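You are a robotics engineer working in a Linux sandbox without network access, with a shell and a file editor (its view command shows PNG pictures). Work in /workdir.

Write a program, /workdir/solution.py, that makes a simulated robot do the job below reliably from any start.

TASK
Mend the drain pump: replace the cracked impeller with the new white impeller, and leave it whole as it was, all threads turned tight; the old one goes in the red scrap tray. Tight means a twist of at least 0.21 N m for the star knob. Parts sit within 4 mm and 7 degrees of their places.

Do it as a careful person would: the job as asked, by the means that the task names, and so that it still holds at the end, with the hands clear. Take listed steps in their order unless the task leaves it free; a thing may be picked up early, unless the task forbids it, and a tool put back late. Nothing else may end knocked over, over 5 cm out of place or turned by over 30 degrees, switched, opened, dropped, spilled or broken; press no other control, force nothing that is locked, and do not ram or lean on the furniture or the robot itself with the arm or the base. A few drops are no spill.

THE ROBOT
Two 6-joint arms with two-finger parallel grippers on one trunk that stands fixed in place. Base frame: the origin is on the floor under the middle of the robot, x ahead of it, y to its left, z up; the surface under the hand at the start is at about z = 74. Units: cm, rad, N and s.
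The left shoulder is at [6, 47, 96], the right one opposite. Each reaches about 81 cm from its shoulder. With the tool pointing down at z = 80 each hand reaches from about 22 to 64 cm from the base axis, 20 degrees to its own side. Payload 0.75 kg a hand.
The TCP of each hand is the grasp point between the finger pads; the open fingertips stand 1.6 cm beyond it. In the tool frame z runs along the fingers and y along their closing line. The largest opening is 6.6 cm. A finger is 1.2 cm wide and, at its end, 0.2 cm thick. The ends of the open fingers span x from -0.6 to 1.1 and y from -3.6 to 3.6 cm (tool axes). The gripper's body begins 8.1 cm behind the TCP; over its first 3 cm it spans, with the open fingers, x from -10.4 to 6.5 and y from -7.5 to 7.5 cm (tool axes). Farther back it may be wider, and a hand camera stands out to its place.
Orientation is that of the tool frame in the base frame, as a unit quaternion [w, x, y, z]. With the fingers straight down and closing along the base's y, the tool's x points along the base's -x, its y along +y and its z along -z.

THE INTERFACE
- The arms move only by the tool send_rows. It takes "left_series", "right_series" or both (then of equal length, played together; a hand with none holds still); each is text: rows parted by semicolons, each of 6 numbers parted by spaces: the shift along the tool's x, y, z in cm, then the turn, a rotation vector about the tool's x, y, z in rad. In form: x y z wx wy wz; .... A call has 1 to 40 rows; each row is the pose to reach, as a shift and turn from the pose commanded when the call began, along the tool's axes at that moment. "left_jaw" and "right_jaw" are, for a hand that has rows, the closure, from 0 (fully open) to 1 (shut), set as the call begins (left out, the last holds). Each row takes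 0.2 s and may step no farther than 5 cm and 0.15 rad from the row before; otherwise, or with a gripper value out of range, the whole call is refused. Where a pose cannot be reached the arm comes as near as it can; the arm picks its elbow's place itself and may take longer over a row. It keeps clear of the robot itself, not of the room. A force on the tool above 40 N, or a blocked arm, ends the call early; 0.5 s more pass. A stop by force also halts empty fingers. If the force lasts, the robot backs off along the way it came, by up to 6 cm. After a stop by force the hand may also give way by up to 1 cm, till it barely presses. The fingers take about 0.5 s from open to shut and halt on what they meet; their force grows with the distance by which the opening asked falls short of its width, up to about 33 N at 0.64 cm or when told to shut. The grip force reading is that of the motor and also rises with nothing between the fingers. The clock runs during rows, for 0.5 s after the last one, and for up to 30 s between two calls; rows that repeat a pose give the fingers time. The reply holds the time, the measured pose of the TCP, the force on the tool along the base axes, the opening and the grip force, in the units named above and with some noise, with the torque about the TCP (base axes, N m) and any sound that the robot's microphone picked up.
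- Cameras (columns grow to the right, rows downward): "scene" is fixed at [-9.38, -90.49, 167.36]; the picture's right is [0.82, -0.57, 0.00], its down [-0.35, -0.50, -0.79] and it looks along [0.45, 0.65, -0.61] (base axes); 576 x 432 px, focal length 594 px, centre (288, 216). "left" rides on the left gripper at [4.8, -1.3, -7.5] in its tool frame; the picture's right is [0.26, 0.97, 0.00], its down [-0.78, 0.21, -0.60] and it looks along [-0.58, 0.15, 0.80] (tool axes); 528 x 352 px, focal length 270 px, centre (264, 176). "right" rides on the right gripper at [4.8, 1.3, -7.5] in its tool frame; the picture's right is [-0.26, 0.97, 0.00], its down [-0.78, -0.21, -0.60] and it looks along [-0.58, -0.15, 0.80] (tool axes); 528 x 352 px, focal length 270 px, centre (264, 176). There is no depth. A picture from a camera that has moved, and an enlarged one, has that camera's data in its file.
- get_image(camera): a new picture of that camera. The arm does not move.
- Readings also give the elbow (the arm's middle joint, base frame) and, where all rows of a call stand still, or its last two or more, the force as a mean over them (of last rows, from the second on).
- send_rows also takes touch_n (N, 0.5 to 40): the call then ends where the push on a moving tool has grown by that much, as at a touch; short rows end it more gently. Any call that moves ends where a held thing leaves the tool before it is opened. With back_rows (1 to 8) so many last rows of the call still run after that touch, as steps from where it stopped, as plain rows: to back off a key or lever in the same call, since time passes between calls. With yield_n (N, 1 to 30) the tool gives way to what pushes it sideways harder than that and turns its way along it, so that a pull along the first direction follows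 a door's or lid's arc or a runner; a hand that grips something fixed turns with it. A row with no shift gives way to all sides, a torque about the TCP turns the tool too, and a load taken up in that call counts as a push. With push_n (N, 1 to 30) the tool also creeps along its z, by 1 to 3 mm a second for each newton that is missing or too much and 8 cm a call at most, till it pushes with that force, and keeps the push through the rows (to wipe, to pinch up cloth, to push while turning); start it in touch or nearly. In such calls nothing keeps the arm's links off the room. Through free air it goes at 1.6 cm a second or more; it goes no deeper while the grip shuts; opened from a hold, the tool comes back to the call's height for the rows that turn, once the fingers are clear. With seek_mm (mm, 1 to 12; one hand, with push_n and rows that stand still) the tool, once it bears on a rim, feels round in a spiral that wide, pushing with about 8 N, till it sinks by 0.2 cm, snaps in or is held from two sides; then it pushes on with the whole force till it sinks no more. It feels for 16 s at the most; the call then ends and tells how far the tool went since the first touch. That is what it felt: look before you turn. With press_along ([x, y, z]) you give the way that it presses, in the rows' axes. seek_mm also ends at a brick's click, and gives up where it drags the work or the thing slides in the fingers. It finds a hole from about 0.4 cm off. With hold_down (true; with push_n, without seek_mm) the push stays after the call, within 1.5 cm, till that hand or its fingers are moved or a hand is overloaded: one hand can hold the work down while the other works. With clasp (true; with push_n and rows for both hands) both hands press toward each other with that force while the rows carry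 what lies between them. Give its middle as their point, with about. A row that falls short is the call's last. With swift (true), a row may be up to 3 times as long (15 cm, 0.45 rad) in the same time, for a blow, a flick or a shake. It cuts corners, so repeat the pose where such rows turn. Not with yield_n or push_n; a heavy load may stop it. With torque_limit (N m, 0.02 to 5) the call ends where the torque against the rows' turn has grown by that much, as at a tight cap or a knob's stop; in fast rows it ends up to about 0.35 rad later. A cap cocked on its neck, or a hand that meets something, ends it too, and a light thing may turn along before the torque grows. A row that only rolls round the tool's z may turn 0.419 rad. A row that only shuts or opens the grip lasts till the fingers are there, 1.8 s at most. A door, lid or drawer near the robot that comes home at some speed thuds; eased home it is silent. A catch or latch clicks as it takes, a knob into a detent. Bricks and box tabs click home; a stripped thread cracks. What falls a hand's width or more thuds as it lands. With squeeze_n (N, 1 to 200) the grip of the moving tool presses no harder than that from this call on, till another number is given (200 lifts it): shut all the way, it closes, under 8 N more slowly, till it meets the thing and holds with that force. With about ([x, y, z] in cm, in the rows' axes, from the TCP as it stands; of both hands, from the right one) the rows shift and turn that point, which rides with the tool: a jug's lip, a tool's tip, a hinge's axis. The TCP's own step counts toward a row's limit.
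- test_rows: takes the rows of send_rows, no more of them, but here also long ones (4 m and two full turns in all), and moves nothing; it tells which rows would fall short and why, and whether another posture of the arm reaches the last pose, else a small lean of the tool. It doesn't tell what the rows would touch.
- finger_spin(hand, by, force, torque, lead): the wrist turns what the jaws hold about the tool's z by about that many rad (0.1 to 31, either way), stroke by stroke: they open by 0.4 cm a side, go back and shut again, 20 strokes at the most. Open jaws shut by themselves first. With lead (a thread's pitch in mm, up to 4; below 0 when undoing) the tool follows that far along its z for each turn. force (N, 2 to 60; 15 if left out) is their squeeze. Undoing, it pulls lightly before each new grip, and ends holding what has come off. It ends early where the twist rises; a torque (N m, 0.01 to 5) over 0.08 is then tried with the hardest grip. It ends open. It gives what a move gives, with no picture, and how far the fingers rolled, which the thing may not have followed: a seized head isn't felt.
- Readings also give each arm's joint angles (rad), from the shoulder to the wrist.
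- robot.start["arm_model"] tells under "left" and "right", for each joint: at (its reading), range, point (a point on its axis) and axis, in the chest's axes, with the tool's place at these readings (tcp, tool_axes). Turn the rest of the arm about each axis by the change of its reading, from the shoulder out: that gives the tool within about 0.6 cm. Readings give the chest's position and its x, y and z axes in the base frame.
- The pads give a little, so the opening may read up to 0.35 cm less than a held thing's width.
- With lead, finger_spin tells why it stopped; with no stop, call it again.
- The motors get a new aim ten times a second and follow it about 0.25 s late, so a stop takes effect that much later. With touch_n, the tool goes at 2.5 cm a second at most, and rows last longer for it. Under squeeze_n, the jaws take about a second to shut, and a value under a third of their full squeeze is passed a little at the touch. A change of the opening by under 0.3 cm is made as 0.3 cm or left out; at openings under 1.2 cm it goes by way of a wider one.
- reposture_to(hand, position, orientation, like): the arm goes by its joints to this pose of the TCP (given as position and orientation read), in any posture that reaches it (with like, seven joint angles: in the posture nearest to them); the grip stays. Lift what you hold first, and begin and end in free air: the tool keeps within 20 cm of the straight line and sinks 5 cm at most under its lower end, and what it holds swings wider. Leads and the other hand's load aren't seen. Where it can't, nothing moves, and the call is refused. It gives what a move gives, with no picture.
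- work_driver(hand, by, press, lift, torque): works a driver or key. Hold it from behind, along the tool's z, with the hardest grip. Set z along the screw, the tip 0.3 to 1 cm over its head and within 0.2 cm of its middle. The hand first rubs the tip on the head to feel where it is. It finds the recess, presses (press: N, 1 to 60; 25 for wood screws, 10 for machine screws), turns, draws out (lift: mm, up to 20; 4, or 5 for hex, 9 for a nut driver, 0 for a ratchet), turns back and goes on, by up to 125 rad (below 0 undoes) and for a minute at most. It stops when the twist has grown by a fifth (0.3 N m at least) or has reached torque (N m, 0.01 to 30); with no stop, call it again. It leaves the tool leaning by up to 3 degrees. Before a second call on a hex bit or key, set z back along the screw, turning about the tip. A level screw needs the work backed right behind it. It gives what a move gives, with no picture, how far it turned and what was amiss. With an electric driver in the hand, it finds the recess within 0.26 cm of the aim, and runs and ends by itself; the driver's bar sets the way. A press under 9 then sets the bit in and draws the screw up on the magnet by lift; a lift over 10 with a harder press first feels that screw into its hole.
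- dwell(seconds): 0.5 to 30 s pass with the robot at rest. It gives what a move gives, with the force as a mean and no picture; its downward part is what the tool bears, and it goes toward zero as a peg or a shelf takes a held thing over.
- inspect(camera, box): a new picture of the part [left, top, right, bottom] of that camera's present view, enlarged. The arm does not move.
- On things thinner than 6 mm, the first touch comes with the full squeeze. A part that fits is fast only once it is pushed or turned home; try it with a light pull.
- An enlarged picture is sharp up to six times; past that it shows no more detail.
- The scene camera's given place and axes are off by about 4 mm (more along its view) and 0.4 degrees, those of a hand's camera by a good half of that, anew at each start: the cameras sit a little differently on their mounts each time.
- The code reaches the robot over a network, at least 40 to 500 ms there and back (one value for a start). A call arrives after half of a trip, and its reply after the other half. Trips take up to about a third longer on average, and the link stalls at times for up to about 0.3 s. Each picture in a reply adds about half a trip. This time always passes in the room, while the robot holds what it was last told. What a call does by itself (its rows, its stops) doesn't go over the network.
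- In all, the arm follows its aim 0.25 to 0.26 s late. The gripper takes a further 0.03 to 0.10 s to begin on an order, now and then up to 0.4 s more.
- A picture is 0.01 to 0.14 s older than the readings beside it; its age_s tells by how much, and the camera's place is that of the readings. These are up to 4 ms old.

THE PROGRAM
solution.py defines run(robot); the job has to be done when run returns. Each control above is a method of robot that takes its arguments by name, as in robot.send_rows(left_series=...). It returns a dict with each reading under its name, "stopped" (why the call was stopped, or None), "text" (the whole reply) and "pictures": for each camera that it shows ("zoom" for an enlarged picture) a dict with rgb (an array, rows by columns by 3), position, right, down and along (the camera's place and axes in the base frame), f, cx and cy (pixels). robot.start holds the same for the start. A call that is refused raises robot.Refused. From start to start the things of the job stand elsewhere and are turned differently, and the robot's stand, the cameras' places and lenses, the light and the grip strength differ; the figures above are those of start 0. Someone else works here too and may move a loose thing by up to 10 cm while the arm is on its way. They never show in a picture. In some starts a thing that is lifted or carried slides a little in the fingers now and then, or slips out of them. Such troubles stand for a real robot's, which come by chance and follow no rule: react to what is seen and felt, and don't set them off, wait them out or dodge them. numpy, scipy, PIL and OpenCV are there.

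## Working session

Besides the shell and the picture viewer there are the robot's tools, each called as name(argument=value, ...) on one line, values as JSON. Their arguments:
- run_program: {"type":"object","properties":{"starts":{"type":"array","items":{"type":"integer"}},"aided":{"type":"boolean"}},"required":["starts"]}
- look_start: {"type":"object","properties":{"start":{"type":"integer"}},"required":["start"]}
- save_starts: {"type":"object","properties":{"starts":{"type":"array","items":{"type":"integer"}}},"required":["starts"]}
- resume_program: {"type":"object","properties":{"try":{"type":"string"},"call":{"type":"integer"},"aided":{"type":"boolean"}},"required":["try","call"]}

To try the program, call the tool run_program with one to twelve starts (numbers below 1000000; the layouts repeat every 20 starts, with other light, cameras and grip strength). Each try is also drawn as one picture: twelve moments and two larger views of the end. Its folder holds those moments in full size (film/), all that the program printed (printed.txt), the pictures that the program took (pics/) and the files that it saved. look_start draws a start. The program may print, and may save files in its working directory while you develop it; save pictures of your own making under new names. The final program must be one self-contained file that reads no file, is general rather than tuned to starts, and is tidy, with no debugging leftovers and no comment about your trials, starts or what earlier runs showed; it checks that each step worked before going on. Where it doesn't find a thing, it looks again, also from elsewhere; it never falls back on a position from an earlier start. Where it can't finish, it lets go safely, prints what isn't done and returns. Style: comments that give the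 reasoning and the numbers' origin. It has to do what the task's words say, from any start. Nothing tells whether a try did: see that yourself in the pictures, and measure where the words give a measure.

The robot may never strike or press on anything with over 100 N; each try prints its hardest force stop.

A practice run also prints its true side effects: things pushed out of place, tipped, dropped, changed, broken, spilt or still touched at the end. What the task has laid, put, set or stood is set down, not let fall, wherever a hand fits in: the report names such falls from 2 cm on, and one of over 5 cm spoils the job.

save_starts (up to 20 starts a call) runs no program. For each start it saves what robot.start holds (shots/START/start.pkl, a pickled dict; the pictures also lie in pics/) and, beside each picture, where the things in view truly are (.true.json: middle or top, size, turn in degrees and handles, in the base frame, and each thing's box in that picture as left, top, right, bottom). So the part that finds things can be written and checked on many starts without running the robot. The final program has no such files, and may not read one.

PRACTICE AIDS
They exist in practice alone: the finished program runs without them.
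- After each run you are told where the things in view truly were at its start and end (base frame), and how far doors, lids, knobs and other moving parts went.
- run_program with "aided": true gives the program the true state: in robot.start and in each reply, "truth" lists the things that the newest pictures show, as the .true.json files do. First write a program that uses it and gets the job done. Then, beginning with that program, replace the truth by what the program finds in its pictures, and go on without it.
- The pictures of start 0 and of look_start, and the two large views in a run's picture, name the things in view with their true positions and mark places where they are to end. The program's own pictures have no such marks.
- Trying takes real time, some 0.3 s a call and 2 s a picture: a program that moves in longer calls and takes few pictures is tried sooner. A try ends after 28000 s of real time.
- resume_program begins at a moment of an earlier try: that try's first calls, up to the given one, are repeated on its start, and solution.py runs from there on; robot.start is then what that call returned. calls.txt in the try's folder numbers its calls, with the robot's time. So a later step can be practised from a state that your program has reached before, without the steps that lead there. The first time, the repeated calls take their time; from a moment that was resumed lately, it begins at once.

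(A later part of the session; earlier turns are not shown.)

```bash
cd /workdir && wc -l src/*.py && cat runs/039_start17/log.txt | head -80; ls runs/039_start17 | head -50
```

```text
  186 src/a_geom.py
  194 src/b_view.py
  141 src/c_parts.py
  326 src/d_hand.py
  812 src/e_job.py
 1659 total
=== STEP 11 screwing on the second knob attempt 1 cpu 1
   #583 r obs pump True 0.87/709 [ 34.63 -15.42  74.01] y-2.0 t0.1
--- recovered ['white impeller', 'lint guard', 'housing', 'first knob']
   #585 spot second knob [24.39 -2.44 74.01] [(0.96, 63), (0.93, 63), (0.83, 63), (0.72, 65), (0.48, 78), (0.56, 50)] [32.55  3.97 79.33] y95.0 t178.6
   #587 spot second knob [32.59  4.03 73.81] [(0.88, 108), (0.88, 107), (0.87, 105), (0.74, 106), (0.49, 91), (0.42, 91)] [32.63  4.08 79.58] y87.6 t178.3
   #587 r obs second knob True 0.88/105 [32.6   4.04 79.68] y78.4 t177.9
   #590 r obs second knob True 0.83/133 [32.6   4.09 79.56] y51.9 t178.4
   #593 settled [-0.33 -0.59  0.15] mm
   #594 r obs second knob True 0.85/162 [32.62  4.13 79.52] y39.0 t178.5
   !!#595 send_rows {} right hand out of reach, approached as far as the arm can: row 4 (row 4: the arm would meet the robot's body; short by 1.2 cm and 0.0 rad)
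   !!#596 send_rows {} right hand out of reach, approached as far as the arm can: row 4 (row 4: the arm would meet the robot's body; short by 0.7 cm and 0.0 rad)
   !!#597 send_rows {} right hand out of reach, approached as far as the arm can: row 4 (row 4: the arm would meet the robot's body; short by 1.2 cm and 0.0 rad)
   #597 settled [-13.55   1.81  21.1 ] mm
>>>> Setback in screwing on the second knob : the fingers stand 0.0 cm apart at the second knob
     at screw_on:1543 > fetch:1169 > take_fallen:1156 > take:1122 > shut:843
CKPT 11_2 598
      truth motor [34.6, -15.5, 77.5] y-91.0 t0 | housing [33.2, -15.6, 82.6] y-91.0 t0 | impeller [34.6, -15.5, 80.6] y179.0 t0 | knob [32.6, 4.0, 76.5] y-108.0 t180 | knob [34.4, -21.2, 82.5] y39.0 t0 | scrap None y-90.0 tNone | tray [53.0, 16.0, 75.2] y-90.0 t0
=== STEP 11 screwing on the second knob attempt 2 cpu 4
   #605 r obs pump True 0.84/705 [ 34.64 -15.43  74.01] y-2.0 t0.0
--- recovered ['white impeller', 'lint guard', 'housing', 'first knob']
   #607 spot second knob [32.62  4.13 74.01] [(0.88, 80), (0.88, 78), (0.88, 78), (0.85, 80), (0.86, 78), (0.85, 79)] [32.55  3.91 79.67] y78.7 t178.1
   #609 spot second knob [32.62  3.98 74.14] [(0.85, 107), (0.84, 107), (0.84, 106), (0.7, 108), (0.5, 92), (0.48, 93)] [32.58  4.02 79.6 ] y126.0 t178.5
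   #609 r obs second knob True 0.87/105 [32.58  4.02 79.59] y122.2 t178.6
   #612 r obs second knob True 0.86/135 [32.58  4.1  79.51] y84.4 t178.9
   #615 settled [ 0.9   4.15 10.52] mm
   #616 r obs second knob True 0.87/150 [32.58  4.12 79.52] y64.3 t178.9
   !!#617 send_rows {} right hand out of reach, approached as far as the arm can: row 4 (row 4: the arm would meet the robot's body; short by 0.8 cm and 0.0 rad)
   !!#618 send_rows {} right hand out of reach, approached as far as the arm can: row 3 (row 3: the arm would meet the robot's body; short by 0.5 cm and 0.0 rad)
   !!#619 send_rows {} right hand out of reach, approached as far as the arm can: row 3 (row 3: the arm would meet the robot's body; short by 0.8 cm and 0.0 rad)
   #619 settled [-9.64  2.84 22.17] mm
>>>> Setback in screwing on the second knob : the fingers stand 0.0 cm apart at the second knob
     at screw_on:1543 > fetch:1169 > take_fallen:1156 > take:1122 > shut:843
CKPT 11_3 620
      truth motor [34.6, -15.5, 77.5] y-91.0 t0 | housing [33.2, -15.6, 82.6] y-91.0 t0 | impeller [34.6, -15.5, 80.6] y179.0 t0 | knob [32.6, 4.0, 76.5] y-108.0 t180 | knob [34.4, -21.2, 82.5] y39.0 t0 | scrap None y-90.0 tNone | tray [53.0, 16.0, 75.2] y-90.0 t0
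=== STEP 11 screwing on the second knob attempt 3 cpu 7
   #627 r obs pump True 0.85/697 [ 34.64 -15.43  74.01] y-2.0 t0.0
--- recovered ['white impeller', 'lint guard', 'housing', 'first knob']
   #629 spot second knob [32.58  4.12 74.01] [(0.85, 80), (0.86, 78), (0.85, 79), (0.84, 79), (0.84, 79), (0.84, 79)] [32.47  3.98 79.59] y76.8 t178.3
   #631 spot second knob [32.54  4.04 74.07] [(0.82, 107), (0.81, 107), (0.79, 109), (0.72, 106), (0.48, 89), (0.42, 81)] [32.44  3.98 79.68] y93.8 t178.3
   #631 r obs second knob True 0.84/109 [32.43  3.96 79.73] y91.0 t178.4
   #634 r obs second knob True 0.86/139 [32.46  4.06 79.57] y56.9 t178.6
   #637 settled [ 1.1  -1.97 -2.63] mm
   #638 r obs second knob True 0.85/165 [32.48  4.09 79.51] y52.2 t178.7
   !!#639 send_rows {} right hand out of reach, approached as far as the arm can: row 2 (row 2: the arm would meet the robot's body; short by 0.5 cm and 0.0 rad)
   !!#640 send_rows {} right hand out of reach, approached as far as the arm can: row 3 (row 3: the arm would meet the robot's body; short by 1.0 cm and 0.0 rad)
   !!#641 send_rows {} right hand out of reach, approached as far as the arm can: row 1 (row 1: the arm would meet the robot's body; short by 1.7 cm and 0.07 rad)
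   #641 settled [-17.56  -2.6   22.21] mm
>>>> Setback in screwing on the second knob : the fingers stand 0.0 cm apart at the second knob
     at screw_on:1543 > fetch:1169 > take_fallen:1156 > take:1122 > shut:843
CKPT 11_4 642
      truth motor [34.6, -15.5, 77.5] y-91.0 t0 | housing [33.2, -15.6, 82.6] y-91.0 t0 | impeller [34.6, -15.5, 80.6] y179.0 t0 | knob [32.6, 4.0, 76.5] y-108.0 t180 | knob [34.4, -21.2, 82.5] y39.0 t0 | scrap None y-90.0 tNone | tray [53.0, 16.0, 75.2] y-90.0 t0
=== STEP 11 screwing on the second knob attempt 4 cpu 11
   #649 r obs pump True 0.83/685 [ 34.64 -15.44  74.01] y-2.0 t0.0
--- recovered ['white impeller', 'lint guard', 'housing', 'first knob']
   #651 spot second knob [32.48  4.09 74.01] [(0.91, 79), (0.89, 80), (0.9, 79), (0.89, 80), (0.87, 81), (0.88, 79)] [32.54  3.93 79.61] y74.2 t178.2
   #653 spot second knob [32.61  3.99 74.09] [(0.83, 107), (0.83, 107), (0.82, 107), (0.66, 110), (0.48, 92), (0.48, 89)] [32.5   3.96 79.63] y113.2 t178.3
   #653 r obs second knob True 0.83/109 [32.49  3.95 79.65] y111.0 t178.3
   #656 r obs second knob True 0.85/131 [32.53  4.07 79.53] y77.9 t178.6
   !!#657 send_rows {} right hand out of reach, approached as far as the arm can: row 8 (row 8: the arm would meet the robot's body; short by 0.3 cm and 0.0 rad)
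   #659 settled [ 3.43  0.24 -2.22] mm
   #660 r obs second knob True 0.86/162 [32.54  4.09 79.5 ] y68.6 t178.6
   !!#661 send_rows {} right hand out of reach, approached as far as the arm can: row 1 (row 1: the arm would meet the robot's body; short by 2.9 cm and 0.052 rad)
   !!#662 send_rows {} right hand out of reach, approached as far as the arm can: row 1 (row 1: the arm would meet the robot's body; short by 1.7 cm and 0.052 rad)
   !!#663 send_rows {} right hand out of reach, approached as far as the arm can: row 1 (row 1: the arm would meet the robot's body; short by 2.1 cm and 0.07 rad)
   #663 settled [-11.97   4.84  23.13] mm
>>>> Setback in screwing on the second knob : the fingers stand 0.0 cm apart at the second knob
     at screw_on:1543 > fetch:1169 > take_fallen:1156 > take:1122 > shut:843
CKPT 11_5 664
      truth motor [34.6, -15.5, 77.5] y-91.0 t0 | housing [33.2, -15.6, 82.6] y-91.0 t0 | impeller [34.6, -15.5, 80.6] y179.0 t0 | knob [32.6, 4.0, 76.5] y-108.0 t180 | knob [34.4, -21.2, 82.5] y39.0 t0 | scrap None y-90.0 tNone | tray [53.0, 16.0, 75.2] y-90.0 t0
>>>> GIVING UP
calls.txt
ck_11_2.pkl
ck_11_3.pkl
ck_11_4.pkl
ck_11_5.pkl
d0583_pump.jpg
d0585_spotsecondknob.jpg
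d0587_spotsecondknob.jpg
d0590_secondknob.jpg
d0594_secondknob.jpg
d0605_pump.jpg
d0607_spotsecondknob.jpg
d0609_spotsecondknob.jpg
d0612_secondknob.jpg
d0616_secondknob.jpg
d0627_pump.jpg
d0629_spotsecondknob.jpg
d0631_spotsecondknob.jpg
d0634_secondknob.jpg
d0638_secondknob.jpg
d0649_pump.jpg
d0651_spotsecondknob.jpg
d0653_spotsecondknob.jpg
d0656_secondknob.jpg
d0660_secondknob.jpg
film
film.png
log.txt
pics
printed.txt
solution.py
```

```bash
cd /workdir && cat src/e_job.py
```

```text
# ---------------------------------------------------------------------------
# The table: what is where, and how a part gets from one place to another.
# ---------------------------------------------------------------------------

TABLE_Z = 74.0
# Where a hand looks when a thing isn't where it was last seen: the table within reach.
SWEEP = [np.array([x, y]) for x in (30, 50) for y in (-50, -32, -14, 4, 22, 40)]
# Where the parts are best laid down, from the pump: each knob on its own side, and nothing
# tall in the lanes to the pump's left and right, which the hands use for the impeller.
LAYBY = {KNOBS[0]: (-10, -13), KNOBS[1]: (-10, 13), HOUSING: (-6, -28), GUARD: (0, -16),
         NEW: (8, -16), OLD: (0, 16)}


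def is_red(rgb):
    """Red to pink; wood and the browned impeller have more green than blue."""
    red, green, blue = np.moveaxis(rgb.astype(float), -1, 0)
    return (red - green > 0.15 * red + 8) & (green - blue < 0.6 * (red - green))


def leaning(tip, heading, lean):
    """The tool pose with the fingertips' middle at `tip`, pointing along `heading` and down."""
    return pose(tip, turn([0, 0, heading]) @ turn([0, -lean, 0]) @ DOWN) @ pose([-0.36, 0, -1.58])


def backed(tool, distance):
    return tool @ pose([0, 0, -distance])


class Table:
    def __init__(self, robot):
        self.right, self.left = Hand(robot, "right"), Hand(robot, "left")
        self.mounted = {part: part.seat for part in (OLD, GUARD, HOUSING, *KNOBS)}
        self.laybys = {}
        # Where to look first: ahead of the robot, to its right, to its left.
        self.last = {PUMP: np.array([48, -10]), NEW: np.array([50, -38])}
        self.tray = np.array([50, 15])
        self.attempt = 0

    # -- what is where

    def shape_of(self, part):
        """The pump's shape takes in what shows of the parts on it. A knob's lobes are left
        out, since it turns."""
        shape = part.shape
        if part is PUMP:
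            for other, where in self.mounted.items():
                if other in KNOBS:
                    shape += Shape(other.shape.solids).at(where)
                elif other is HOUSING or HOUSING not in self.mounted:
                    shape += other.shape.at(where)
        return shape

    def where(self, hand, part):
        if part in self.mounted:
            return hand.where(PUMP.name) @ self.mounted[part]
        return hand.where(part.name)

    def off_seat(self, hand, part):
        """How far a held or mounted part is from its seat, in the pump's axes."""
        where = inverse(hand.where(PUMP.name)) @ hand.held() if hand.part is part else self.mounted[part]
        return inverse(part.seat) @ where

    def sits(self, hand, part, height):
        """Whether a part is on its seat, or up to `height` over it, to 0.3 cm and 5 degrees."""
        off = self.off_seat(hand, part)
        askew = max(tilt_of(off), abs(wrap(yaw_of(off), part.period)) * (part in (GUARD, HOUSING)))
        return norm(off[:2, 3]) < 0.3 and off[2, 3] < height + 0.3 and askew < 0.09

    def on_table(self, hand, place):
        return np.r_[place[:2], hand.where(PUMP.name)[2, 3] if PUMP.name in hand.things else TABLE_Z]

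    def see(self, hand, part, drift=0.6):
        """One picture: of what the hand holds, of the part, and of the pump if it sits on that."""
        view = hand.look()
        if hand.part is not None:
            self.see_hold(hand, view)
        base = PUMP if part in self.mounted else part
        if not hand.observe(view, base.name, self.shape_of(base), hand.load(), drift):
            raise Setback(f"the {base.name} isn't where it was")
        if part in self.mounted and not self.see_mounted(hand, view, part):
            raise Setback(f"the {part.name} doesn't show on the pump")
        self.last[part] = self.where(hand, part)[:2, 3]
        return view

    def see_mounted(self, hand, view, part):
        """Measures how a part sits on the pump. It is on its stud, shaft or ring, but it may
        be turned, and it may stand higher."""
        pump = inverse(hand.camera()) @ hand.where(PUMP.name)
        last = self.mounted.pop(part)
        others = [(self.shape_of(PUMP), pump)]
        yaws = (0,) if part is HOUSING else np.arange(0, part.period - 0.01, np.pi / 12)
        starts = [pump @ standing(part.seat[:3, 3] + up * UP, yaw_of(last) + yaw)
                  for yaw in yaws for up in np.arange(0, part.entry + 0.1, 0.3)]
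        starts.sort(key=lambda start: -view.likeness(part.shape, start, others))
        fit = max((view.fit(part.shape, start, [0.06, 0.06, 0.4, 0.02, 0.02, 0.15], others)
                   for start in starts[:3]), key=Fit.merit)
        self.mounted[part] = inverse(pump) @ fit.where if fit.share >= SEEN else last
        return fit.share >= SEEN

    def see_hold(self, hand, view):
        """Measures how the held part lies in the fingers; it may have slid or swung in them."""
        part, tool = hand.part, hand.tool_in_camera()
        spread = [0.2, 0.2, 0.2, 0.05, 0.05, 0.08]
        fit = view.fit(part.shape, hand.hold, spread)
        if fit.share < 0.78:        # an undisturbed hold mostly scores higher
            shifts = square(np.arange(-1, 1.01, 0.1))[:, [0, 2, 1]] @ tool[:3, :3].T
            held, angles = inverse(tool) @ hand.hold, np.arange(-0.3, 0.31, 0.1)
            starts = likeliest([view.best_shift(part.shape, tool @ nudge([0, 0, 0, 0, swing, spin]) @ held, shifts)
                                for swing in angles for spin in angles], 6)
            fit = max([fit] + [view.fit(part.shape, start, spread) for start in starts], key=Fit.merit)
        if fit.share < SEEN:
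            raise Setback(f"the {part.name} doesn't show in the fingers")
        hand.hold = fit.where

    def vantages(self, hand, near):
        """Looks at `near`, then at the table from there outward, then at all of it again
        from other sides. Yields each picture with the place that it is aimed at."""
        self.park(self.left if hand is self.right else self.right)
        places = [place for place in SWEEP if norm(place - hand.shoulder[:2]) < 70]
        for twist in (0, 1.3):
            for place in [near] + sorted(places, key=lambda place: norm(place - near[:2])):
                place = self.on_table(hand, place)
                self.travel(hand, hand.facing(place, 32, twist), None if hand.part else OPEN)
                yield hand.look(), place

    def find(self, hand, part):
        """Finds a thing on the table, the board or the pump, and makes sure from close by."""
        for view, place in self.vantages(hand, self.last[part]):
            where = self.spot(hand, view, part, place, 14)
            if where is None and part is not PUMP and norm(hand.where(PUMP.name)[:3, 3] - place) < 12:
                where = self.spot(hand, view, part, carry(hand.where(PUMP.name), (FLANGE_Z + 0.6) * UP), 5)
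            if where is None:
                continue
            corners = carry(where, part.shape.corners())
            place = np.r_[corners.mean(0)[:2], corners[:, 2].min() - 0.4]
            self.travel(hand, hand.facing(place, 24))
            view = hand.look()
            where = self.spot(hand, view, part, place, 4)
            if where is None:
                continue
            if part is PUMP:
                where = standing(self.on_table(hand, where[:3, 3]), yaw_of(where))
                hand.note(part.name, where, [2, 2, 0.05, 0.001, 0.001, 0.1])
            else:
                hand.note(part.name, where, [0.7, 0.7, 0.7, 0.1, 0.1, 0.2])
            if hand.observe(view, part.name, self.shape_of(part)):
                self.last[part] = hand.where(part.name)[:2, 3]
                return hand.where(part.name)
        raise Setback(f"the {part.name} is nowhere to be seen")

    def around(self, hand, part):
        """The shapes and poses of all known things but this one."""
        return [(self.shape_of(other), hand.where(other.name)) for other in PARTS
                if other.name in hand.things and other not in (part, hand.part, *self.mounted)]

    def distance(self, hand, part, points):
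        """How far each point is from all known things but this one."""
        return np.min([np.full(len(points), np.inf)] + [shape.distance(carry(inverse(where), points))
                                                        for shape, where in self.around(hand, part)], 0)

    def spot(self, hand, view, part, place, radius):
        """The pose of the best match near this place that has the part's hue and isn't in or
        behind a known thing. Unless it plainly stands upright, all ways to lie are tried."""
        shape, camera = self.shape_of(part), hand.camera()
        others = [(other, inverse(camera) @ where) for other, where in self.around(hand, part)]

        def is_likely(fit):
            where = camera @ fit.where
            if part is PUMP and HOUSING not in self.mounted and where[:3, 0] @ hand.where(PUMP.name)[:3, 0] < 0:
                return False    # without the outlet, its two ends look much alike
            return (fit.share > SEEN + 0.08 and fit.count > 40 and part.has_its_hue(view, fit.where)
                    and np.mean(self.distance(hand, part, carry(where, part.shape.corners())) < -0.4) < 0.1)

        found = []
        for tilt, spin, *_ in ((0, 0), *part.lies):
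            starts = view.search(shape, camera, place + 0.4 * UP, radius, part.postures(tilt, spin), others, 6)
            fits = [view.fit(shape, start, [0.7, 0.7, 0.7, 0.1, 0.1, 0.2], others, (5, 4, 2.5, 1.5, 1, 1))
                    for start in starts]
            found += sorted(filter(is_likely, fits), key=Fit.merit)[-1:]
            if tilt == 0 and found and found[0].share > 0.77:
                break
        return camera @ max(found, key=lambda fit: fit.share).where if found else None

    def find_tray(self):
        """The tray is a red patch of 13 by 11 cm; the fingers or the impeller may hide half of it."""
        hand, steps, near = self.left, np.arange(-22, 22, 0.25), np.arange(-9, 9.1, 0.25)
        patches = [(np.abs(square(near) @ turn([0, 0, yaw])) < [6.5, 5.5, 1]).all(1).reshape(len(near), -1)
                   for yaw in np.arange(0, np.pi, 0.13)]
        for view, place in self.vantages(hand, self.tray):
            points = carry(inverse(hand.camera()), square(steps) + place + 1.3 * UP)
            spots = view.project(points)
            votes = np.where(is_red(lookup(view.rgb, spots)), 1.0, -1.0) * view.usable(spots)
            for shape, where in hand.load():
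                votes[shape.at(where).hides(np.zeros(3), points)] = 0
            scores = np.max([cv2.filter2D(votes.reshape(len(steps), -1), -1, patch / patch.sum(),
                                          borderType=cv2.BORDER_CONSTANT) for patch in patches], 0).ravel()
            if scores.max() > 0.5:
                self.tray = place + square(steps)[scores > scores.max() - 0.01].mean(0)
                return
        raise Setback("the red tray is nowhere to be seen")

    def bare_place(self, part, wish, allowed):
        """The place nearest to `wish` where the table shows no edge of anything."""
        hand = self.right
        wish = self.on_table(hand, wish)
        patch = square(np.arange(-1, 1.001, 0.025)) * [*part.room, 0]
        for twist in (0, 1.3, -1.3):
            self.travel(hand, hand.facing(wish, 38, twist), None if hand.part else OPEN)
            view, world = hand.look(), inverse(hand.camera())
            for place in sorted(square(np.arange(-9, 10, 1.5)) + wish, key=lambda place: norm(place - wish)):
                spots = view.project(carry(world, patch + place))
                edges = norm(lookup(view.edge_field(1.0), spots)) > 0.45
                if allowed(place) and view.usable(spots).all() and edges.mean() < 0.002:
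                    return place
        raise Setback(f"there is no room for the {part.name}")

    def layby(self, part):
        """A bare place for a part, so far from the pump that the gripper's body clears it."""
        if part not in self.laybys:
            pump = self.right.where(PUMP.name)[:2, 3]
            self.laybys[part] = self.bare_place(part, pump + LAYBY[part],
                                                lambda place: place[0] > 24 and norm(place[:2] - pump) > 15.5)
        return self.laybys[part]

    # -- taking and setting down

    def travel(self, hand, goal, jaw=None):
        """Up, across and down. The housing's inlet and the knobs on the pump stand 11.9 cm
        high and all else under 8.3; a part is carried no higher than it has to be."""
        here = hand.tool()
        route = np.linspace(here[:2, 3], goal[:2, 3], 30)
        clear = 13.5 + 1.6
        if hand.part is not None:
            tall = [self.where(self.right, part)[:2, 3] for part in (HOUSING, *KNOBS) if part in self.mounted]
            clear = hand.part.grip + (13.5 if any(norm(route - top).min() < 5.2 for top in tall) else 9)
        height = self.on_table(hand, route[0])[2] + clear
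        if norm(route[-1] - route[0]) > 2:
            if here[2, 3] < height - 0.5:
                hand.move(shifted(here, (height - here[2, 3]) * UP), speed=1.5)
            if goal[2, 3] < height - 0.5:
                hand.move(shifted(goal, (height - goal[2, 3]) * UP), jaw)
        hand.move(goal, jaw, speed=3)

    def park(self, hand):
        """Ahead of its shoulder, out of the other hand's way."""
        goal = hand.pointing(hand.shoulder * [0, 0.85, 0] + [34, 0, 100])
        if norm(goal[:3, 3] - hand.tool()[:3, 3]) > 3:
            self.travel(hand, goal)

    def grip_pose(self, hand, part, up=0.0, twist=0.0):
        """Along the part's axis, the fingers on two lobes, two vanes' ends, or in line with the
        housing's ears; of these ways the one nearest to `twist` from the wrist's middle."""
        where = self.where(hand, part)
        place, yaw = carry(where, [0, 0, part.grip + up]), yaw_of(where)
        wish = hand.bearing(place) + twist
        across = np.pi / 6 if part in KNOBS else 0
        wish += wrap(yaw + across - wish, min(part.period, np.pi))
        if tilt_of(where) < 0.15:
            return hand.pointing(place, wish)
        return pose(place, where[:3, :3] @ turn([0, 0, wish - yaw]) @ DOWN)

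    def reach(self, hand, part, twist=0.0):
        """Brings the open fingers round a part, looking on the way."""
        self.travel(hand, self.grip_pose(hand, part, 7, twist), part.opening)
        for up in (2.8, 0):
            self.see(hand, part)
            hand.settle(self.grip_pose(hand, part, up, twist), speed=1.0, tries=3)
        if norm(hand.tool()[:3, 3] - self.grip_pose(hand, part, 0, twist)[:3, 3]) > 0.6:
            raise Setback(f"the fingers don't get round the {part.name}")

    def take(self, hand, part, width=None):
        """Shuts the fingers on a part, and from then on keeps track of it in them."""
        hand.shut(part, width=width)
        hand.part, hand.hold = part, inverse(hand.camera()) @ self.where(hand, part)
< truncated lines 277-461 >
...(self.home)
        self.park(self.right)

    # -- taking it apart

    def regrip(self, knob, sense):
        """Opens, rolls back, and sets the fingers on two lobes for a stroke this way round."""
        hand = self.right
        if hand.gap < knob.opening - 0.3:
            hand.move(hand.tool(), push=0 * UP)
            back = wrap(yaw_of(hand.tool() @ pose(axes=DOWN)) - hand.bearing(hand.tool()[:3, 3]))
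            hand.roll(back - sense * STROKE / 2, knob.opening, wait=3)
        hand.loosen(PUMP.name, [0.05, 0.05, 0, 0, 0, 0.01])
        self.see(hand, knob)
        hand.settle(self.grip_pose(hand, knob, 0, sense * STROKE / 2), within=0.12, speed=1.0)
        return self.off_seat(hand, knob)[2, 3]

    def unscrew(self, knob):
        """Two strokes more than the thread is long. Only a knob that is screwed down needs a
        hard grip; a light one lets it slide in the fingers instead of dragging the pump about.
        A knob that merely stands on its stud jams when turned this way, but lifts off."""
        hand = self.right
        self.reach(hand, knob, -STROKE / 2)
        height = np.clip(self.off_seat(hand, knob)[2, 3], 0, knob.rest)
        for stroke in range(round((knob.rest - height) / LEAD) + 2):
            if stroke:
                height = self.regrip(knob, -1)
            if stroke == 0 and height < knob.rest / 2:
                hand.shut(knob, 200)
                hand.roll(-STROKE)
            else:
                hand.shut(knob, 10)
                if hand.roll(-STROKE, step=0.3, torque_limit=0.15):
                    height = self.regrip(knob, 0)
                    break
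        if height < knob.rest - 0.22:
            raise Setback(f"the {knob.name} hasn't risen off its thread")
        self.unscrewed.add(knob)

    def take_off(self, part):
        hand = self.right
        if part not in self.mounted:
            where = self.find(hand, part)
            if tilt_of(where) < 0.15 and norm(where[:2, 3] - self.layby(part)[:2]) < 2:
                return
            self.fetch(hand, part)
            return self.set_down(hand, self.layby(part))
        place = self.layby(part)
        if part in KNOBS and part not in self.unscrewed:
            self.unscrew(part)
        else:
            self.reach(hand, part)
        self.take(hand, part)
        # A short lift first shows whether it is free.
        tool = hand.tool()
        hand.move(shifted(tool, 1.0 * UP), speed=0.4)
        self.see(hand, PUMP)
        if self.off_seat(hand, part)[2, 3] < part.rest + 0.3:
            hand.move(tool, speed=0.4)
            self.unscrewed.discard(part)
            raise Setback(f"the {part.name} doesn't come off")
        hand.move(shifted(tool, (part.entry + 2) * UP), speed=0.5)
        self.set_down(hand, place)
        self.see(hand, part)

    def pull_impeller(self):
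        """The impeller sits tighter than the motor is heavy, so the right hand's open fingers
        hold the flange down from one side while the left hand pulls from the other. Both lean,
        which keeps the grippers' bodies apart."""
        right, left = self.right, self.left
        pump = right.where(PUMP.name)
        left.note(PUMP.name, pump, [0.7, 0.7, 0.05, 0.001, 0.001, 0.03])
        for heading, lean, roll, distance in ((-1.05, 0.45, 0, 14), (-0.5, 0.6, 0.9, 11),
                                              (-1.65, 0.5, -0.9, 11), (-np.pi / 2, np.pi / 4, 0, 10)):
            tool = leaning(left.where(PUMP.name)[:3, 3] + 4 * UP, heading, lean) @ standing([0, 0, 0], roll)
            left.move(backed(tool, distance), OPEN)
            self.see(left, PUMP)
        self.see(left, OLD)

        def pinch(back):
            where = self.where(left, OLD)
            heading = wrap(yaw_of(where), OLD.period) - np.pi / 2
            tip = where[:3, 3] + turn([0, 0, heading]) @ [0.4, 0, 0.85]
            return backed(leaning(tip, heading, np.pi / 4), back)

        def straddle(up):
            where = right.where(PUMP.name)
            heading = wrap(yaw_of(where), np.pi) + np.pi / 2
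            tip = where[:3, 3] + turn([0, 0, heading]) @ [-1.2, 0, FLANGE_Z + 0.45 + up]
            return leaning(tip, heading, 0.96)

        left.move(pinch(12), 4.6)
        right.move(backed(straddle(5), 6), 6.0)
        right.move(straddle(3.5), speed=2)
        for up in (2.2, 1.0):
            self.see(right, PUMP)
            right.settle(straddle(up), tries=3, speed=2)
        for force in (5, 26):
            right.move(straddle(0), speed=0.3, push=-force * UP)
        for back in (6, 3, 0):
            left.settle(pinch(back), tries=3, speed=2)
            if back:
                self.see(left, OLD)
        self.take(left, OLD)
        tool, left.heard = left.tool(), ""
        for force in range(6, 37, 3):
            left.move(tool, speed=0.3, push=force * UP)
            if "pop" in left.heard or left.tool()[2, 3] > tool[2, 3] + 0.6:
                break
        else:
            raise Setback("the cracked impeller doesn't come off")
        left.move(shifted(tool, 4 * UP), speed=0.6)
        left.move(shifted(tool, [0, 12, 4]))
        right.move(straddle(0), push=0 * UP)
        right.move(straddle(3), speed=1.0)
        right.move(backed(straddle(5), 6))

    def scrap(self):
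        right, left = self.right, self.left
        if OLD in self.mounted or left.part is OLD:
            self.find_tray()
        else:
            if norm(self.last[OLD] - left.shoulder[:2]) > 60:   # the right hand passes it on
                place = self.layby(OLD)
                self.fetch(right, OLD)
                self.set_down(right, place)
            if self.is_scrapped():
                return
            self.fetch(left, OLD)
        if OLD in self.mounted:
            self.pull_impeller()
        self.see_hold(left, left.look())
        # The impeller goes down level, but for a lean over 0.6 rad the gripper's body would land first.
        lean = min(np.arccos(abs((inverse(left.tool_in_camera()) @ left.hold)[2, 2])), 0.6)

        def goal(up):
            tool = left.pointing(self.tray + 3 * UP, lean=lean)
            body = carry(tool @ inverse(left.tool()) @ left.held(), np.vstack([ring(1.9, 0), ring(1.9, 1.7)]))
            return shifted(tool, self.tray + (0.4 + up) * UP - [*body.mean(0)[:2], body[:, 2].min()])

        self.travel(left, goal(5))
        view = left.look()
        self.see_hold(left, view)
        if is_red(view.colours(carry(inverse(left.camera()), ring(4, 0.4) + self.tray))).mean() < 0.6:
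            raise Setback("the red tray isn't where it was")
        left.move(goal(0), speed=0.5, push=-1 * UP)
        self.release(left, 6)
        if not self.is_scrapped():
            raise Setback("the cracked impeller isn't in the tray")

    def is_scrapped(self):
        where = self.find(self.left, OLD)
        self.find_tray()
        return norm(where[:2, 3] - self.tray[:2]) < 4.5

    # -- putting it together

    def lower_onto_pump(self, part):
        """Lines the held part up over its seat, with the part and the pump in one picture,
        and lowers it until it rests there."""
        hand = self.right
        yaw = yaw_of(self.off_seat(hand, part))
        yaw += hand.bearing(hand.where(PUMP.name)[:3, 3]) - hand.bearing(hand.tool()[:3, 3])
        seat = part.seat @ standing([0, 0, 0], yaw - wrap(yaw, part.period))

        def goal(up):
            return hand.bringing(hand.where(PUMP.name) @ shifted(seat, up * UP))

        self.travel(hand, goal(4.5))
        self.see(hand, PUMP)
        hand.settle(goal(part.entry + 2), tries=2, speed=1.0)
        self.see(hand, PUMP)
        blocked = 0
        for look in range(10):
            hand.settle(goal(part.entry + 0.4), within=0.07, speed=0.5)
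            self.see(hand, PUMP)
            if norm(self.off_seat(hand, part)[:2, 3]) < 0.08 + 0.01 * look:
                # The arm presses with 14 N for each cm that it is held up, so it first goes
                # only a little way in.
                for up in sorted({max(part.entry - 0.7, part.rest), part.rest}, reverse=True):
                    hand.move(goal(up), speed=0.3, push=-3 * UP)
                    self.see(hand, PUMP)
                    if not self.sits(hand, part, up - 0.05):
                        break
                else:
                    return
                blocked += 1
                if blocked == 3:
                    break
        hand.move(goal(part.entry + 2), speed=0.5)
        raise Setback(f"the {part.name} doesn't go down onto its seat")

    def fit_impeller(self):
        """It is home once it has snapped onto the shaft, or is seen to have sunk the last 2 mm."""
        hand = self.right
        if NEW not in self.mounted:
            self.fetch(hand, NEW)
            self.lower_onto_pump(NEW)
        elif not self.snapped:
            self.reach(hand, NEW)
            self.take(hand, NEW)
        if not self.snapped:
            tool, hand.heard = hand.tool(), ""
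            try:
                for force in (10, 18, 26, 32, 38):
                    if "snap" not in hand.heard:
                        hand.move(tool, speed=0.3, push=-force * UP)
            finally:
                self.snapped = "snap" in hand.heard
            self.see(hand, PUMP)
            self.snapped |= self.off_seat(hand, NEW)[2, 3] < 0.08
            self.leave_on_pump(hand)
        self.see(hand, NEW)
        if not self.snapped:
            raise Setback("the white impeller hasn't snapped home")

    def put_on(self, part):
        hand = self.right
        if part not in self.mounted:
            self.fetch(hand, part)
        else:
            self.reach(hand, part)
            self.take(hand, part)
        self.lower_onto_pump(part)
        self.leave_on_pump(hand)
        self.see(hand, part)
        if not self.sits(hand, part, 0):
            raise Setback(f"the {part.name} doesn't sit right")

    def screw_on(self, knob):
        hand = self.right
        self.unscrewed.discard(knob)
        if knob in self.mounted:
            self.reach(hand, knob, STROKE / 2)
        else:
            self.fetch(hand, knob)
            self.lower_onto_pump(knob)
            self.mounted[knob], hand.part = knob.seat @ self.off_seat(hand, knob), None
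            hand.roll(STROKE / 2)       # so that the thread holds it before the fingers let go
        for stroke in range(16):
            height = self.regrip(knob, 1)
            if stroke > 4 and height > knob.rest - 0.15:
                break
            hand.shut(knob, 8 if height > 0.25 else 20)
            hand.move(hand.tool(), push=-3 * UP)
            if hand.roll(STROKE, step=0.3, torque_limit=0.15) and self.tighten(knob):
                hand.move(hand.tool(), push=0 * UP)
                hand.open(knob.opening)
                self.see(hand, knob)
                if self.sits(hand, knob, 0):
                    return hand.move(shifted(hand.tool(), 4.5 * UP), speed=1.0)
                break
        # It doesn't run down, so it is taken off and started afresh.
        hand.move(hand.tool(), push=0 * UP)
        hand.open(knob.opening)
        self.take_off(knob)
        raise Setback(f"the {knob.name} doesn't run down its stud")

    def tighten(self, knob):
        """Small steps, of about 0.03 N m each, until the twist reads TIGHT more than it does
        with empty fingers. Pressing down keeps the pump from turning along."""
        hand, idle = self.right, []
        self.regrip(knob, 1)
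        hand.roll(-0.12)
        for _ in range(4):
            hand.roll(0.03)
            idle.append(hand.twist)
        friction, twists = max(np.mean(idle), 0.05), [0]
        hand.shut(knob, 200)
        hand.move(hand.tool(), push=-10 * UP)
        for _ in range(45):
            hand.roll(0.03)
            twists.append(hand.twist - friction)
            if np.mean(twists[-2:]) > TIGHT:
                print(f"The {knob.name} is tight at {np.mean(twists[-2:]):.2f} N m.")
                return True
        return False

    # -- after a setback

    def free_hands(self):
        """Takes all force off, and lets go of whatever can stay where it is. Gives the part
        that has slipped out, if any."""
        lost = None
        for hand in (self.left, self.right):
            hand.resync()
            part = hand.part
            if part is PUMP:
                hand.part = None if hand.has_lost() else PUMP
                self.release_pump()
            elif part is None or hand.has_lost():
                if part is not None:
                    lost, self.last[part] = part, hand.held()[:2, 3]
                hand.open(min(hand.gap + 1.2, OPEN))
            elif self.sits(hand, part, part.rest):
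                self.leave_on_pump(hand)
        return lost

    def recover(self):
        """Empties the right hand, and looks afresh at the pump and at what may have dropped
        back onto it. The left hand may keep the cracked impeller."""
        hand, lost = self.right, self.free_hands()
        self.park(self.left)
        if hand.part is not None:
            self.set_down(hand, self.layby(hand.part))
        if PUMP.name not in hand.things:
            return
        self.travel(hand, hand.facing(hand.where(PUMP.name)[:3, 3] + 5 * UP, 22), OPEN)
        try:
            view = self.see(hand, PUMP, drift=1.5)
        except Setback:
            self.find(hand, PUMP)
            view = self.see(hand, PUMP)
        if lost and norm(self.last[lost] - (hand.where(PUMP.name) @ lost.seat)[:2, 3]) < 3:
            self.mounted[lost] = shifted(lost.seat, lost.rest * UP)
            if not self.see_mounted(hand, view, lost):
                del self.mounted[lost]

    def let_go(self):
        """Lowers whatever is still held until it touches, and takes both hands away."""
        self.free_hands()
        for hand in (self.left, self.right):
            if hand.part is not None:
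                where = hand.held()
                place = self.laybys.get(hand.part, self.on_table(hand, where[:3, 3]))
                self.travel(hand, hand.bringing(pose(place + 2 * UP, where[:3, :3])))
                with suppress(Setback):
                    hand.move(hand.bringing(pose(place, where[:3, :3])), speed=0.3)
                self.release(hand)
            self.park(hand)


def run(robot):
    job = Job(robot)
    steps = job.steps()
    while steps and job.attempt < ATTEMPTS:
        name, step = steps[0]
        try:
            if job.attempt:
                job.recover()
            step()
        except (Setback, robot.Refused) as trouble:
            print(f"Setback in {name}: {trouble}.")
            job.attempt += 1
        else:
            steps, job.attempt = steps[1:], 0
    if steps:
        with suppress(Setback, robot.Refused):
            job.let_go()
        print("Not done: " + "; ".join(name for name, _ in steps) + ".")
    else:
        print("The pump is mended.")
```

```bash
cd /workdir && sed -n 270,470p src/e_job.py
```

```text
        if norm(hand.tool()[:3, 3] - self.grip_pose(hand, part, 0, twist)[:3, 3]) > 0.6:
            raise Setback(f"the fingers don't get round the {part.name}")

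    def take(self, hand, part, width=None):
        """Shuts the fingers on a part, and from then on keeps track of it in them."""
        hand.shut(part, width=width)
        hand.part, hand.hold = part, inverse(hand.camera()) @ self.where(hand, part)
        self.mounted.pop(part, None)
        self.see_hold(hand, hand.look())

    def is_free(self, hand, part, tool):
        """Whether the open hand can come to this pose and touch nothing but the part."""
        points, berth = gripper_points(part.opening)
        points = np.stack([carry(backed(tool, back), points) for back in (0, 3, 7)])
        room = np.minimum(points[..., 2] - self.on_table(hand, tool[:3, 3])[2] + 0.2,
                          self.distance(hand, part, points.reshape(-1, 3)).reshape(3, -1))
        return (room > berth).all() and hand.reaches(tool) and hand.reaches(backed(tool, 7))

    def take_fallen(self, hand, part):
        """Grips a fallen part across its axis. The tool leans toward the part's top, so that
        by leaning the other way it can turn the part up by about a quarter turn."""
        where = hand.where(part.name)
        tilt, _, height, width = min(part.lies, key=lambda lie: abs(lie[0] - tilt_of(where)))
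        if tilt == np.pi:
            headings = np.arctan2(*where[1::-1, 0]) + np.arange(0, 6.2, np.pi / 2 if part in (OLD, NEW) else 0.4)
        else:
            headings = [np.arctan2(*-where[1::-1, 2])]
        # The camera's side of the gripper is the shorter, so it can lean farther down than the other.
        ways = [(abs(lean - wish), backed(leaning(carry(where, height * UP), heading + flip, sign * lean), -0.7))
                for heading in headings for flip, sign, wish in ((np.pi, -1, 0.6), (0, 1, 0.8))
                for lean in np.arange(-0.7, 0.81, 0.1)]
        tool = next((tool for _, tool in sorted(ways, key=lambda way: way[0]) if self.is_free(hand, part, tool)), None)
        if tool is None:
            raise Setback(f"the fingers can't get at the fallen {part.name}")
        grip = inverse(where) @ tool
        self.travel(hand, backed(tool, 7), part.opening)
        for back in (3, 0):
            self.see(hand, part)
            hand.settle(backed(hand.where(part.name) @ grip, back), speed=1.0, tries=3)
        self.take(hand, part, width)

    def fetch(self, hand, part):
        """Picks a part up from wherever it is. One that has fallen over is first stood up, in
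        two goes if it lies upside down; for scrap that doesn't matter. A peg of the board may be
        in a finger's way, so each attempt comes a quarter turn round from the one before."""
        for _ in range(5):
            if tilt_of(self.find(hand, part)) < 0.7:
                self.reach(hand, part, self.attempt % 2 * np.pi / 2)
                return self.take(hand, part)
            if part is OLD:
                return self.take_fallen(hand, part)
            place = self.layby(part)
            self.take_fallen(hand, part)
            self.set_down(hand, place)
        raise Setback(f"the {part.name} doesn't stay upright")

    def release(self, hand, up=4.5):
        """Opens, rises, and notes the part where it was let go."""
        part, where = hand.part, hand.held()
        hand.note(part.name, where, [0.3, 0.3, 0.2, 0.03, 0.03, 0.1])
        self.last[part] = where[:2, 3]
        hand.move(hand.tool(), push=0 * UP)
        hand.open(part.opening)
        hand.move(shifted(hand.tool(), up * UP), speed=1.0)

    def laying(self, hand, place):
        """The held part's pose on this place, as nearly upright as the tool can lean for."""
        part, hold = hand.part, inverse(hand.tool_in_camera()) @ hand.hold
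        if tilt_of(DOWN @ hold[:3, :3]) < 0.45:
            return standing(place, yaw_of(hand.held()))
        tools = [leaning(place, hand.bearing(place) + twist, lean)
                 for twist in (0.9, -0.9, 1.4, -1.4, 0.5, -0.5, 2.2, -2.2) for lean in np.arange(-0.95, 0.96, 0.05)]
        for tool in sorted(tools, key=lambda tool: round(tilt_of(tool @ hold), 3)):
            where = tool @ hold
            if tilt_of(where) < 0.1:
                where = standing(where[:3, 3], yaw_of(where))
            corners = carry(where, part.shape.corners())
            where = shifted(where, place - [*corners.mean(0)[:2], corners[:, 2].min()])
            if self.is_free(hand, part, shifted(hand.bringing(where), 0.4 * UP)):
                return where
        raise Setback(f"the {part.name} can't be laid down the way it is held")

    def set_down(self, hand, place):
        part, goal = hand.part, self.laying(hand, place)
        self.travel(hand, hand.bringing(shifted(goal, 1.5 * UP)))
        self.see_hold(hand, hand.look())
        hand.move(hand.bringing(shifted(goal, -0.1 * UP)), speed=0.3, push=-2 * UP)
        if hand.held()[2, 3] > goal[2, 3] + 0.7:
            del self.laybys[part]
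            raise Setback(f"something is under the {part.name}")
        self.release(hand)

    def leave_on_pump(self, hand):
        part = hand.part
        self.mounted[part] = part.seat @ self.off_seat(hand, part)
        self.release(hand)


# ---------------------------------------------------------------------------
# The job. Each step starts from what is known, so it can be begun again after a setback.
# ---------------------------------------------------------------------------

# Near full stretch the arms jitter by several mm, so the pump is mended nearer the robot, about
# 44 cm from the right shoulder and still in the left hand's reach, and then put back.
BENCH = np.array([36.0, -15.0])
STROKE = 4 * np.pi / 3          # four lobes, so that the next grip meets lobes again; the wrist has 6.1 rad
LEAD = 0.1 * STROKE / (2 * np.pi)       # what a stroke makes of the thread's 1 mm pitch
TIGHT = 0.35                    # N m: the 0.21 asked for, and three times the reading's noise
ATTEMPTS = 10


class Job(Table):
    def __init__(self, robot):
        super().__init__(robot)
        self.home, self.unscrewed, self.snapped = None, set(), False

    def steps(self):
        """The leaflet's order, first backwards."""
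        return [("finding the pump", self.find_pump),
                ("bringing the pump within easy reach", self.fetch_pump),
                *((f"taking off the {part.name}", partial(self.take_off, part))
                  for part in (*KNOBS, HOUSING, GUARD)),
                ("scrapping the cracked impeller", self.scrap),
                ("fitting the white impeller", self.fit_impeller),
                *((f"fitting the {part.name}", partial(self.put_on, part)) for part in (GUARD, HOUSING)),
                *((f"screwing on the {knob.name}", partial(self.screw_on, knob)) for knob in KNOBS),
                ("putting the pump back", self.return_pump)]

    # -- the pump

    def find_pump(self):
        for hand in (self.left, self.right):
            hand.resync()
        self.find(self.right, PUMP)
        self.survey(self.right)

    def survey(self, hand):
        """Pictures of the pump from several sides tell the arm's own errors."""
        for distance, twist, lean in ((27, 0, 0.1), (24, 1, 0), (24, -1, 0), (22, 0.2, 0.45)):
            top = hand.where(PUMP.name)[:3, 3] + 5 * UP
            self.travel(hand, hand.facing(top, distance, twist, lean), OPEN)
            self.see(hand, PUMP)

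    def slide_pump(self, goal):
        """The pump weighs about 9 N, more than a hand's payload, so it stays on the table: the
        hand bears 6 N of it by the inlet and slides it."""
        hand = self.right
        start = hand.where(PUMP.name)
        if norm(start[:2, 3] - goal[:2, 3]) < 1.5 and abs(wrap(yaw_of(start) - yaw_of(goal))) < 0.1:
            return
        far = max(start, goal, key=lambda where: norm(where[:3, 3] - hand.shoulder))
        heading = hand.bearing(far[:3, 3])
        heading += wrap(yaw_of(far) + np.pi / 2 - heading, np.pi)   # the fingers clear of the knobs
        grip = inverse(far) @ hand.pointing(carry(far, PUMP.grip * UP), heading)
        self.travel(hand, backed(start @ grip, 6), PUMP.opening)
        for up in (2.8, 0):
            self.see(hand, PUMP)
            hand.settle(backed(hand.where(PUMP.name) @ grip, up), speed=1.0, tries=3)
        hand.shut(PUMP)
        if self.home is None:
            self.home = hand.where(PUMP.name)
        hand.part, hand.hold = PUMP, inverse(hand.camera()) @ hand.where(PUMP.name)
        hand.move(hand.tool(), push=6 * UP)
        aim = goal
        for _ in range(4):      # the arm gives under the drag, so the later moves aim beyond
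            hand.move(hand.bringing(aim), speed=0.8, push=6 * UP)
            miss = (goal[:3, 3] - hand.held()[:3, 3]) * [1, 1, 0]
            if norm(miss) < 0.3:
                break
            aim = shifted(goal, np.clip(miss, -0.7, 0.7))
        self.release_pump()
        self.see(hand, PUMP)
        if norm(hand.where(PUMP.name)[:2, 3] - goal[:2, 3]) > 2:
            raise Setback("the pump didn't slide all the way")

    def release_pump(self):
        hand = self.right
        hand.move(hand.tool(), push=0 * UP)
        where = standing(self.on_table(hand, hand.held()[:3, 3]), yaw_of(hand.held()))
        hand.note(PUMP.name, where, [1, 1, 0.05, 0.001, 0.001, 0.1])
        hand.open(PUMP.opening)
        hand.move(backed(hand.tool(), 6), speed=1.0)

    def fetch_pump(self):
        if PUMP not in self.laybys:
            self.laybys[PUMP] = self.bare_place(PUMP, BENCH, lambda place: norm(place[:2] - BENCH) < 5)
        self.slide_pump(standing(self.laybys[PUMP], yaw_of(self.right.where(PUMP.name))))
        self.survey(self.right)

    def return_pump(self):
        if self.home is not None:
            self.slide_pump(self.home)
        self.park(self.right)

    # -- taking it apart

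    def regrip(self, knob, sense):
        """Opens, rolls back, and sets the fingers on two lobes for a stroke this way round."""
        hand = self.right
        if hand.gap < knob.opening - 0.3:
            hand.move(hand.tool(), push=0 * UP)
```

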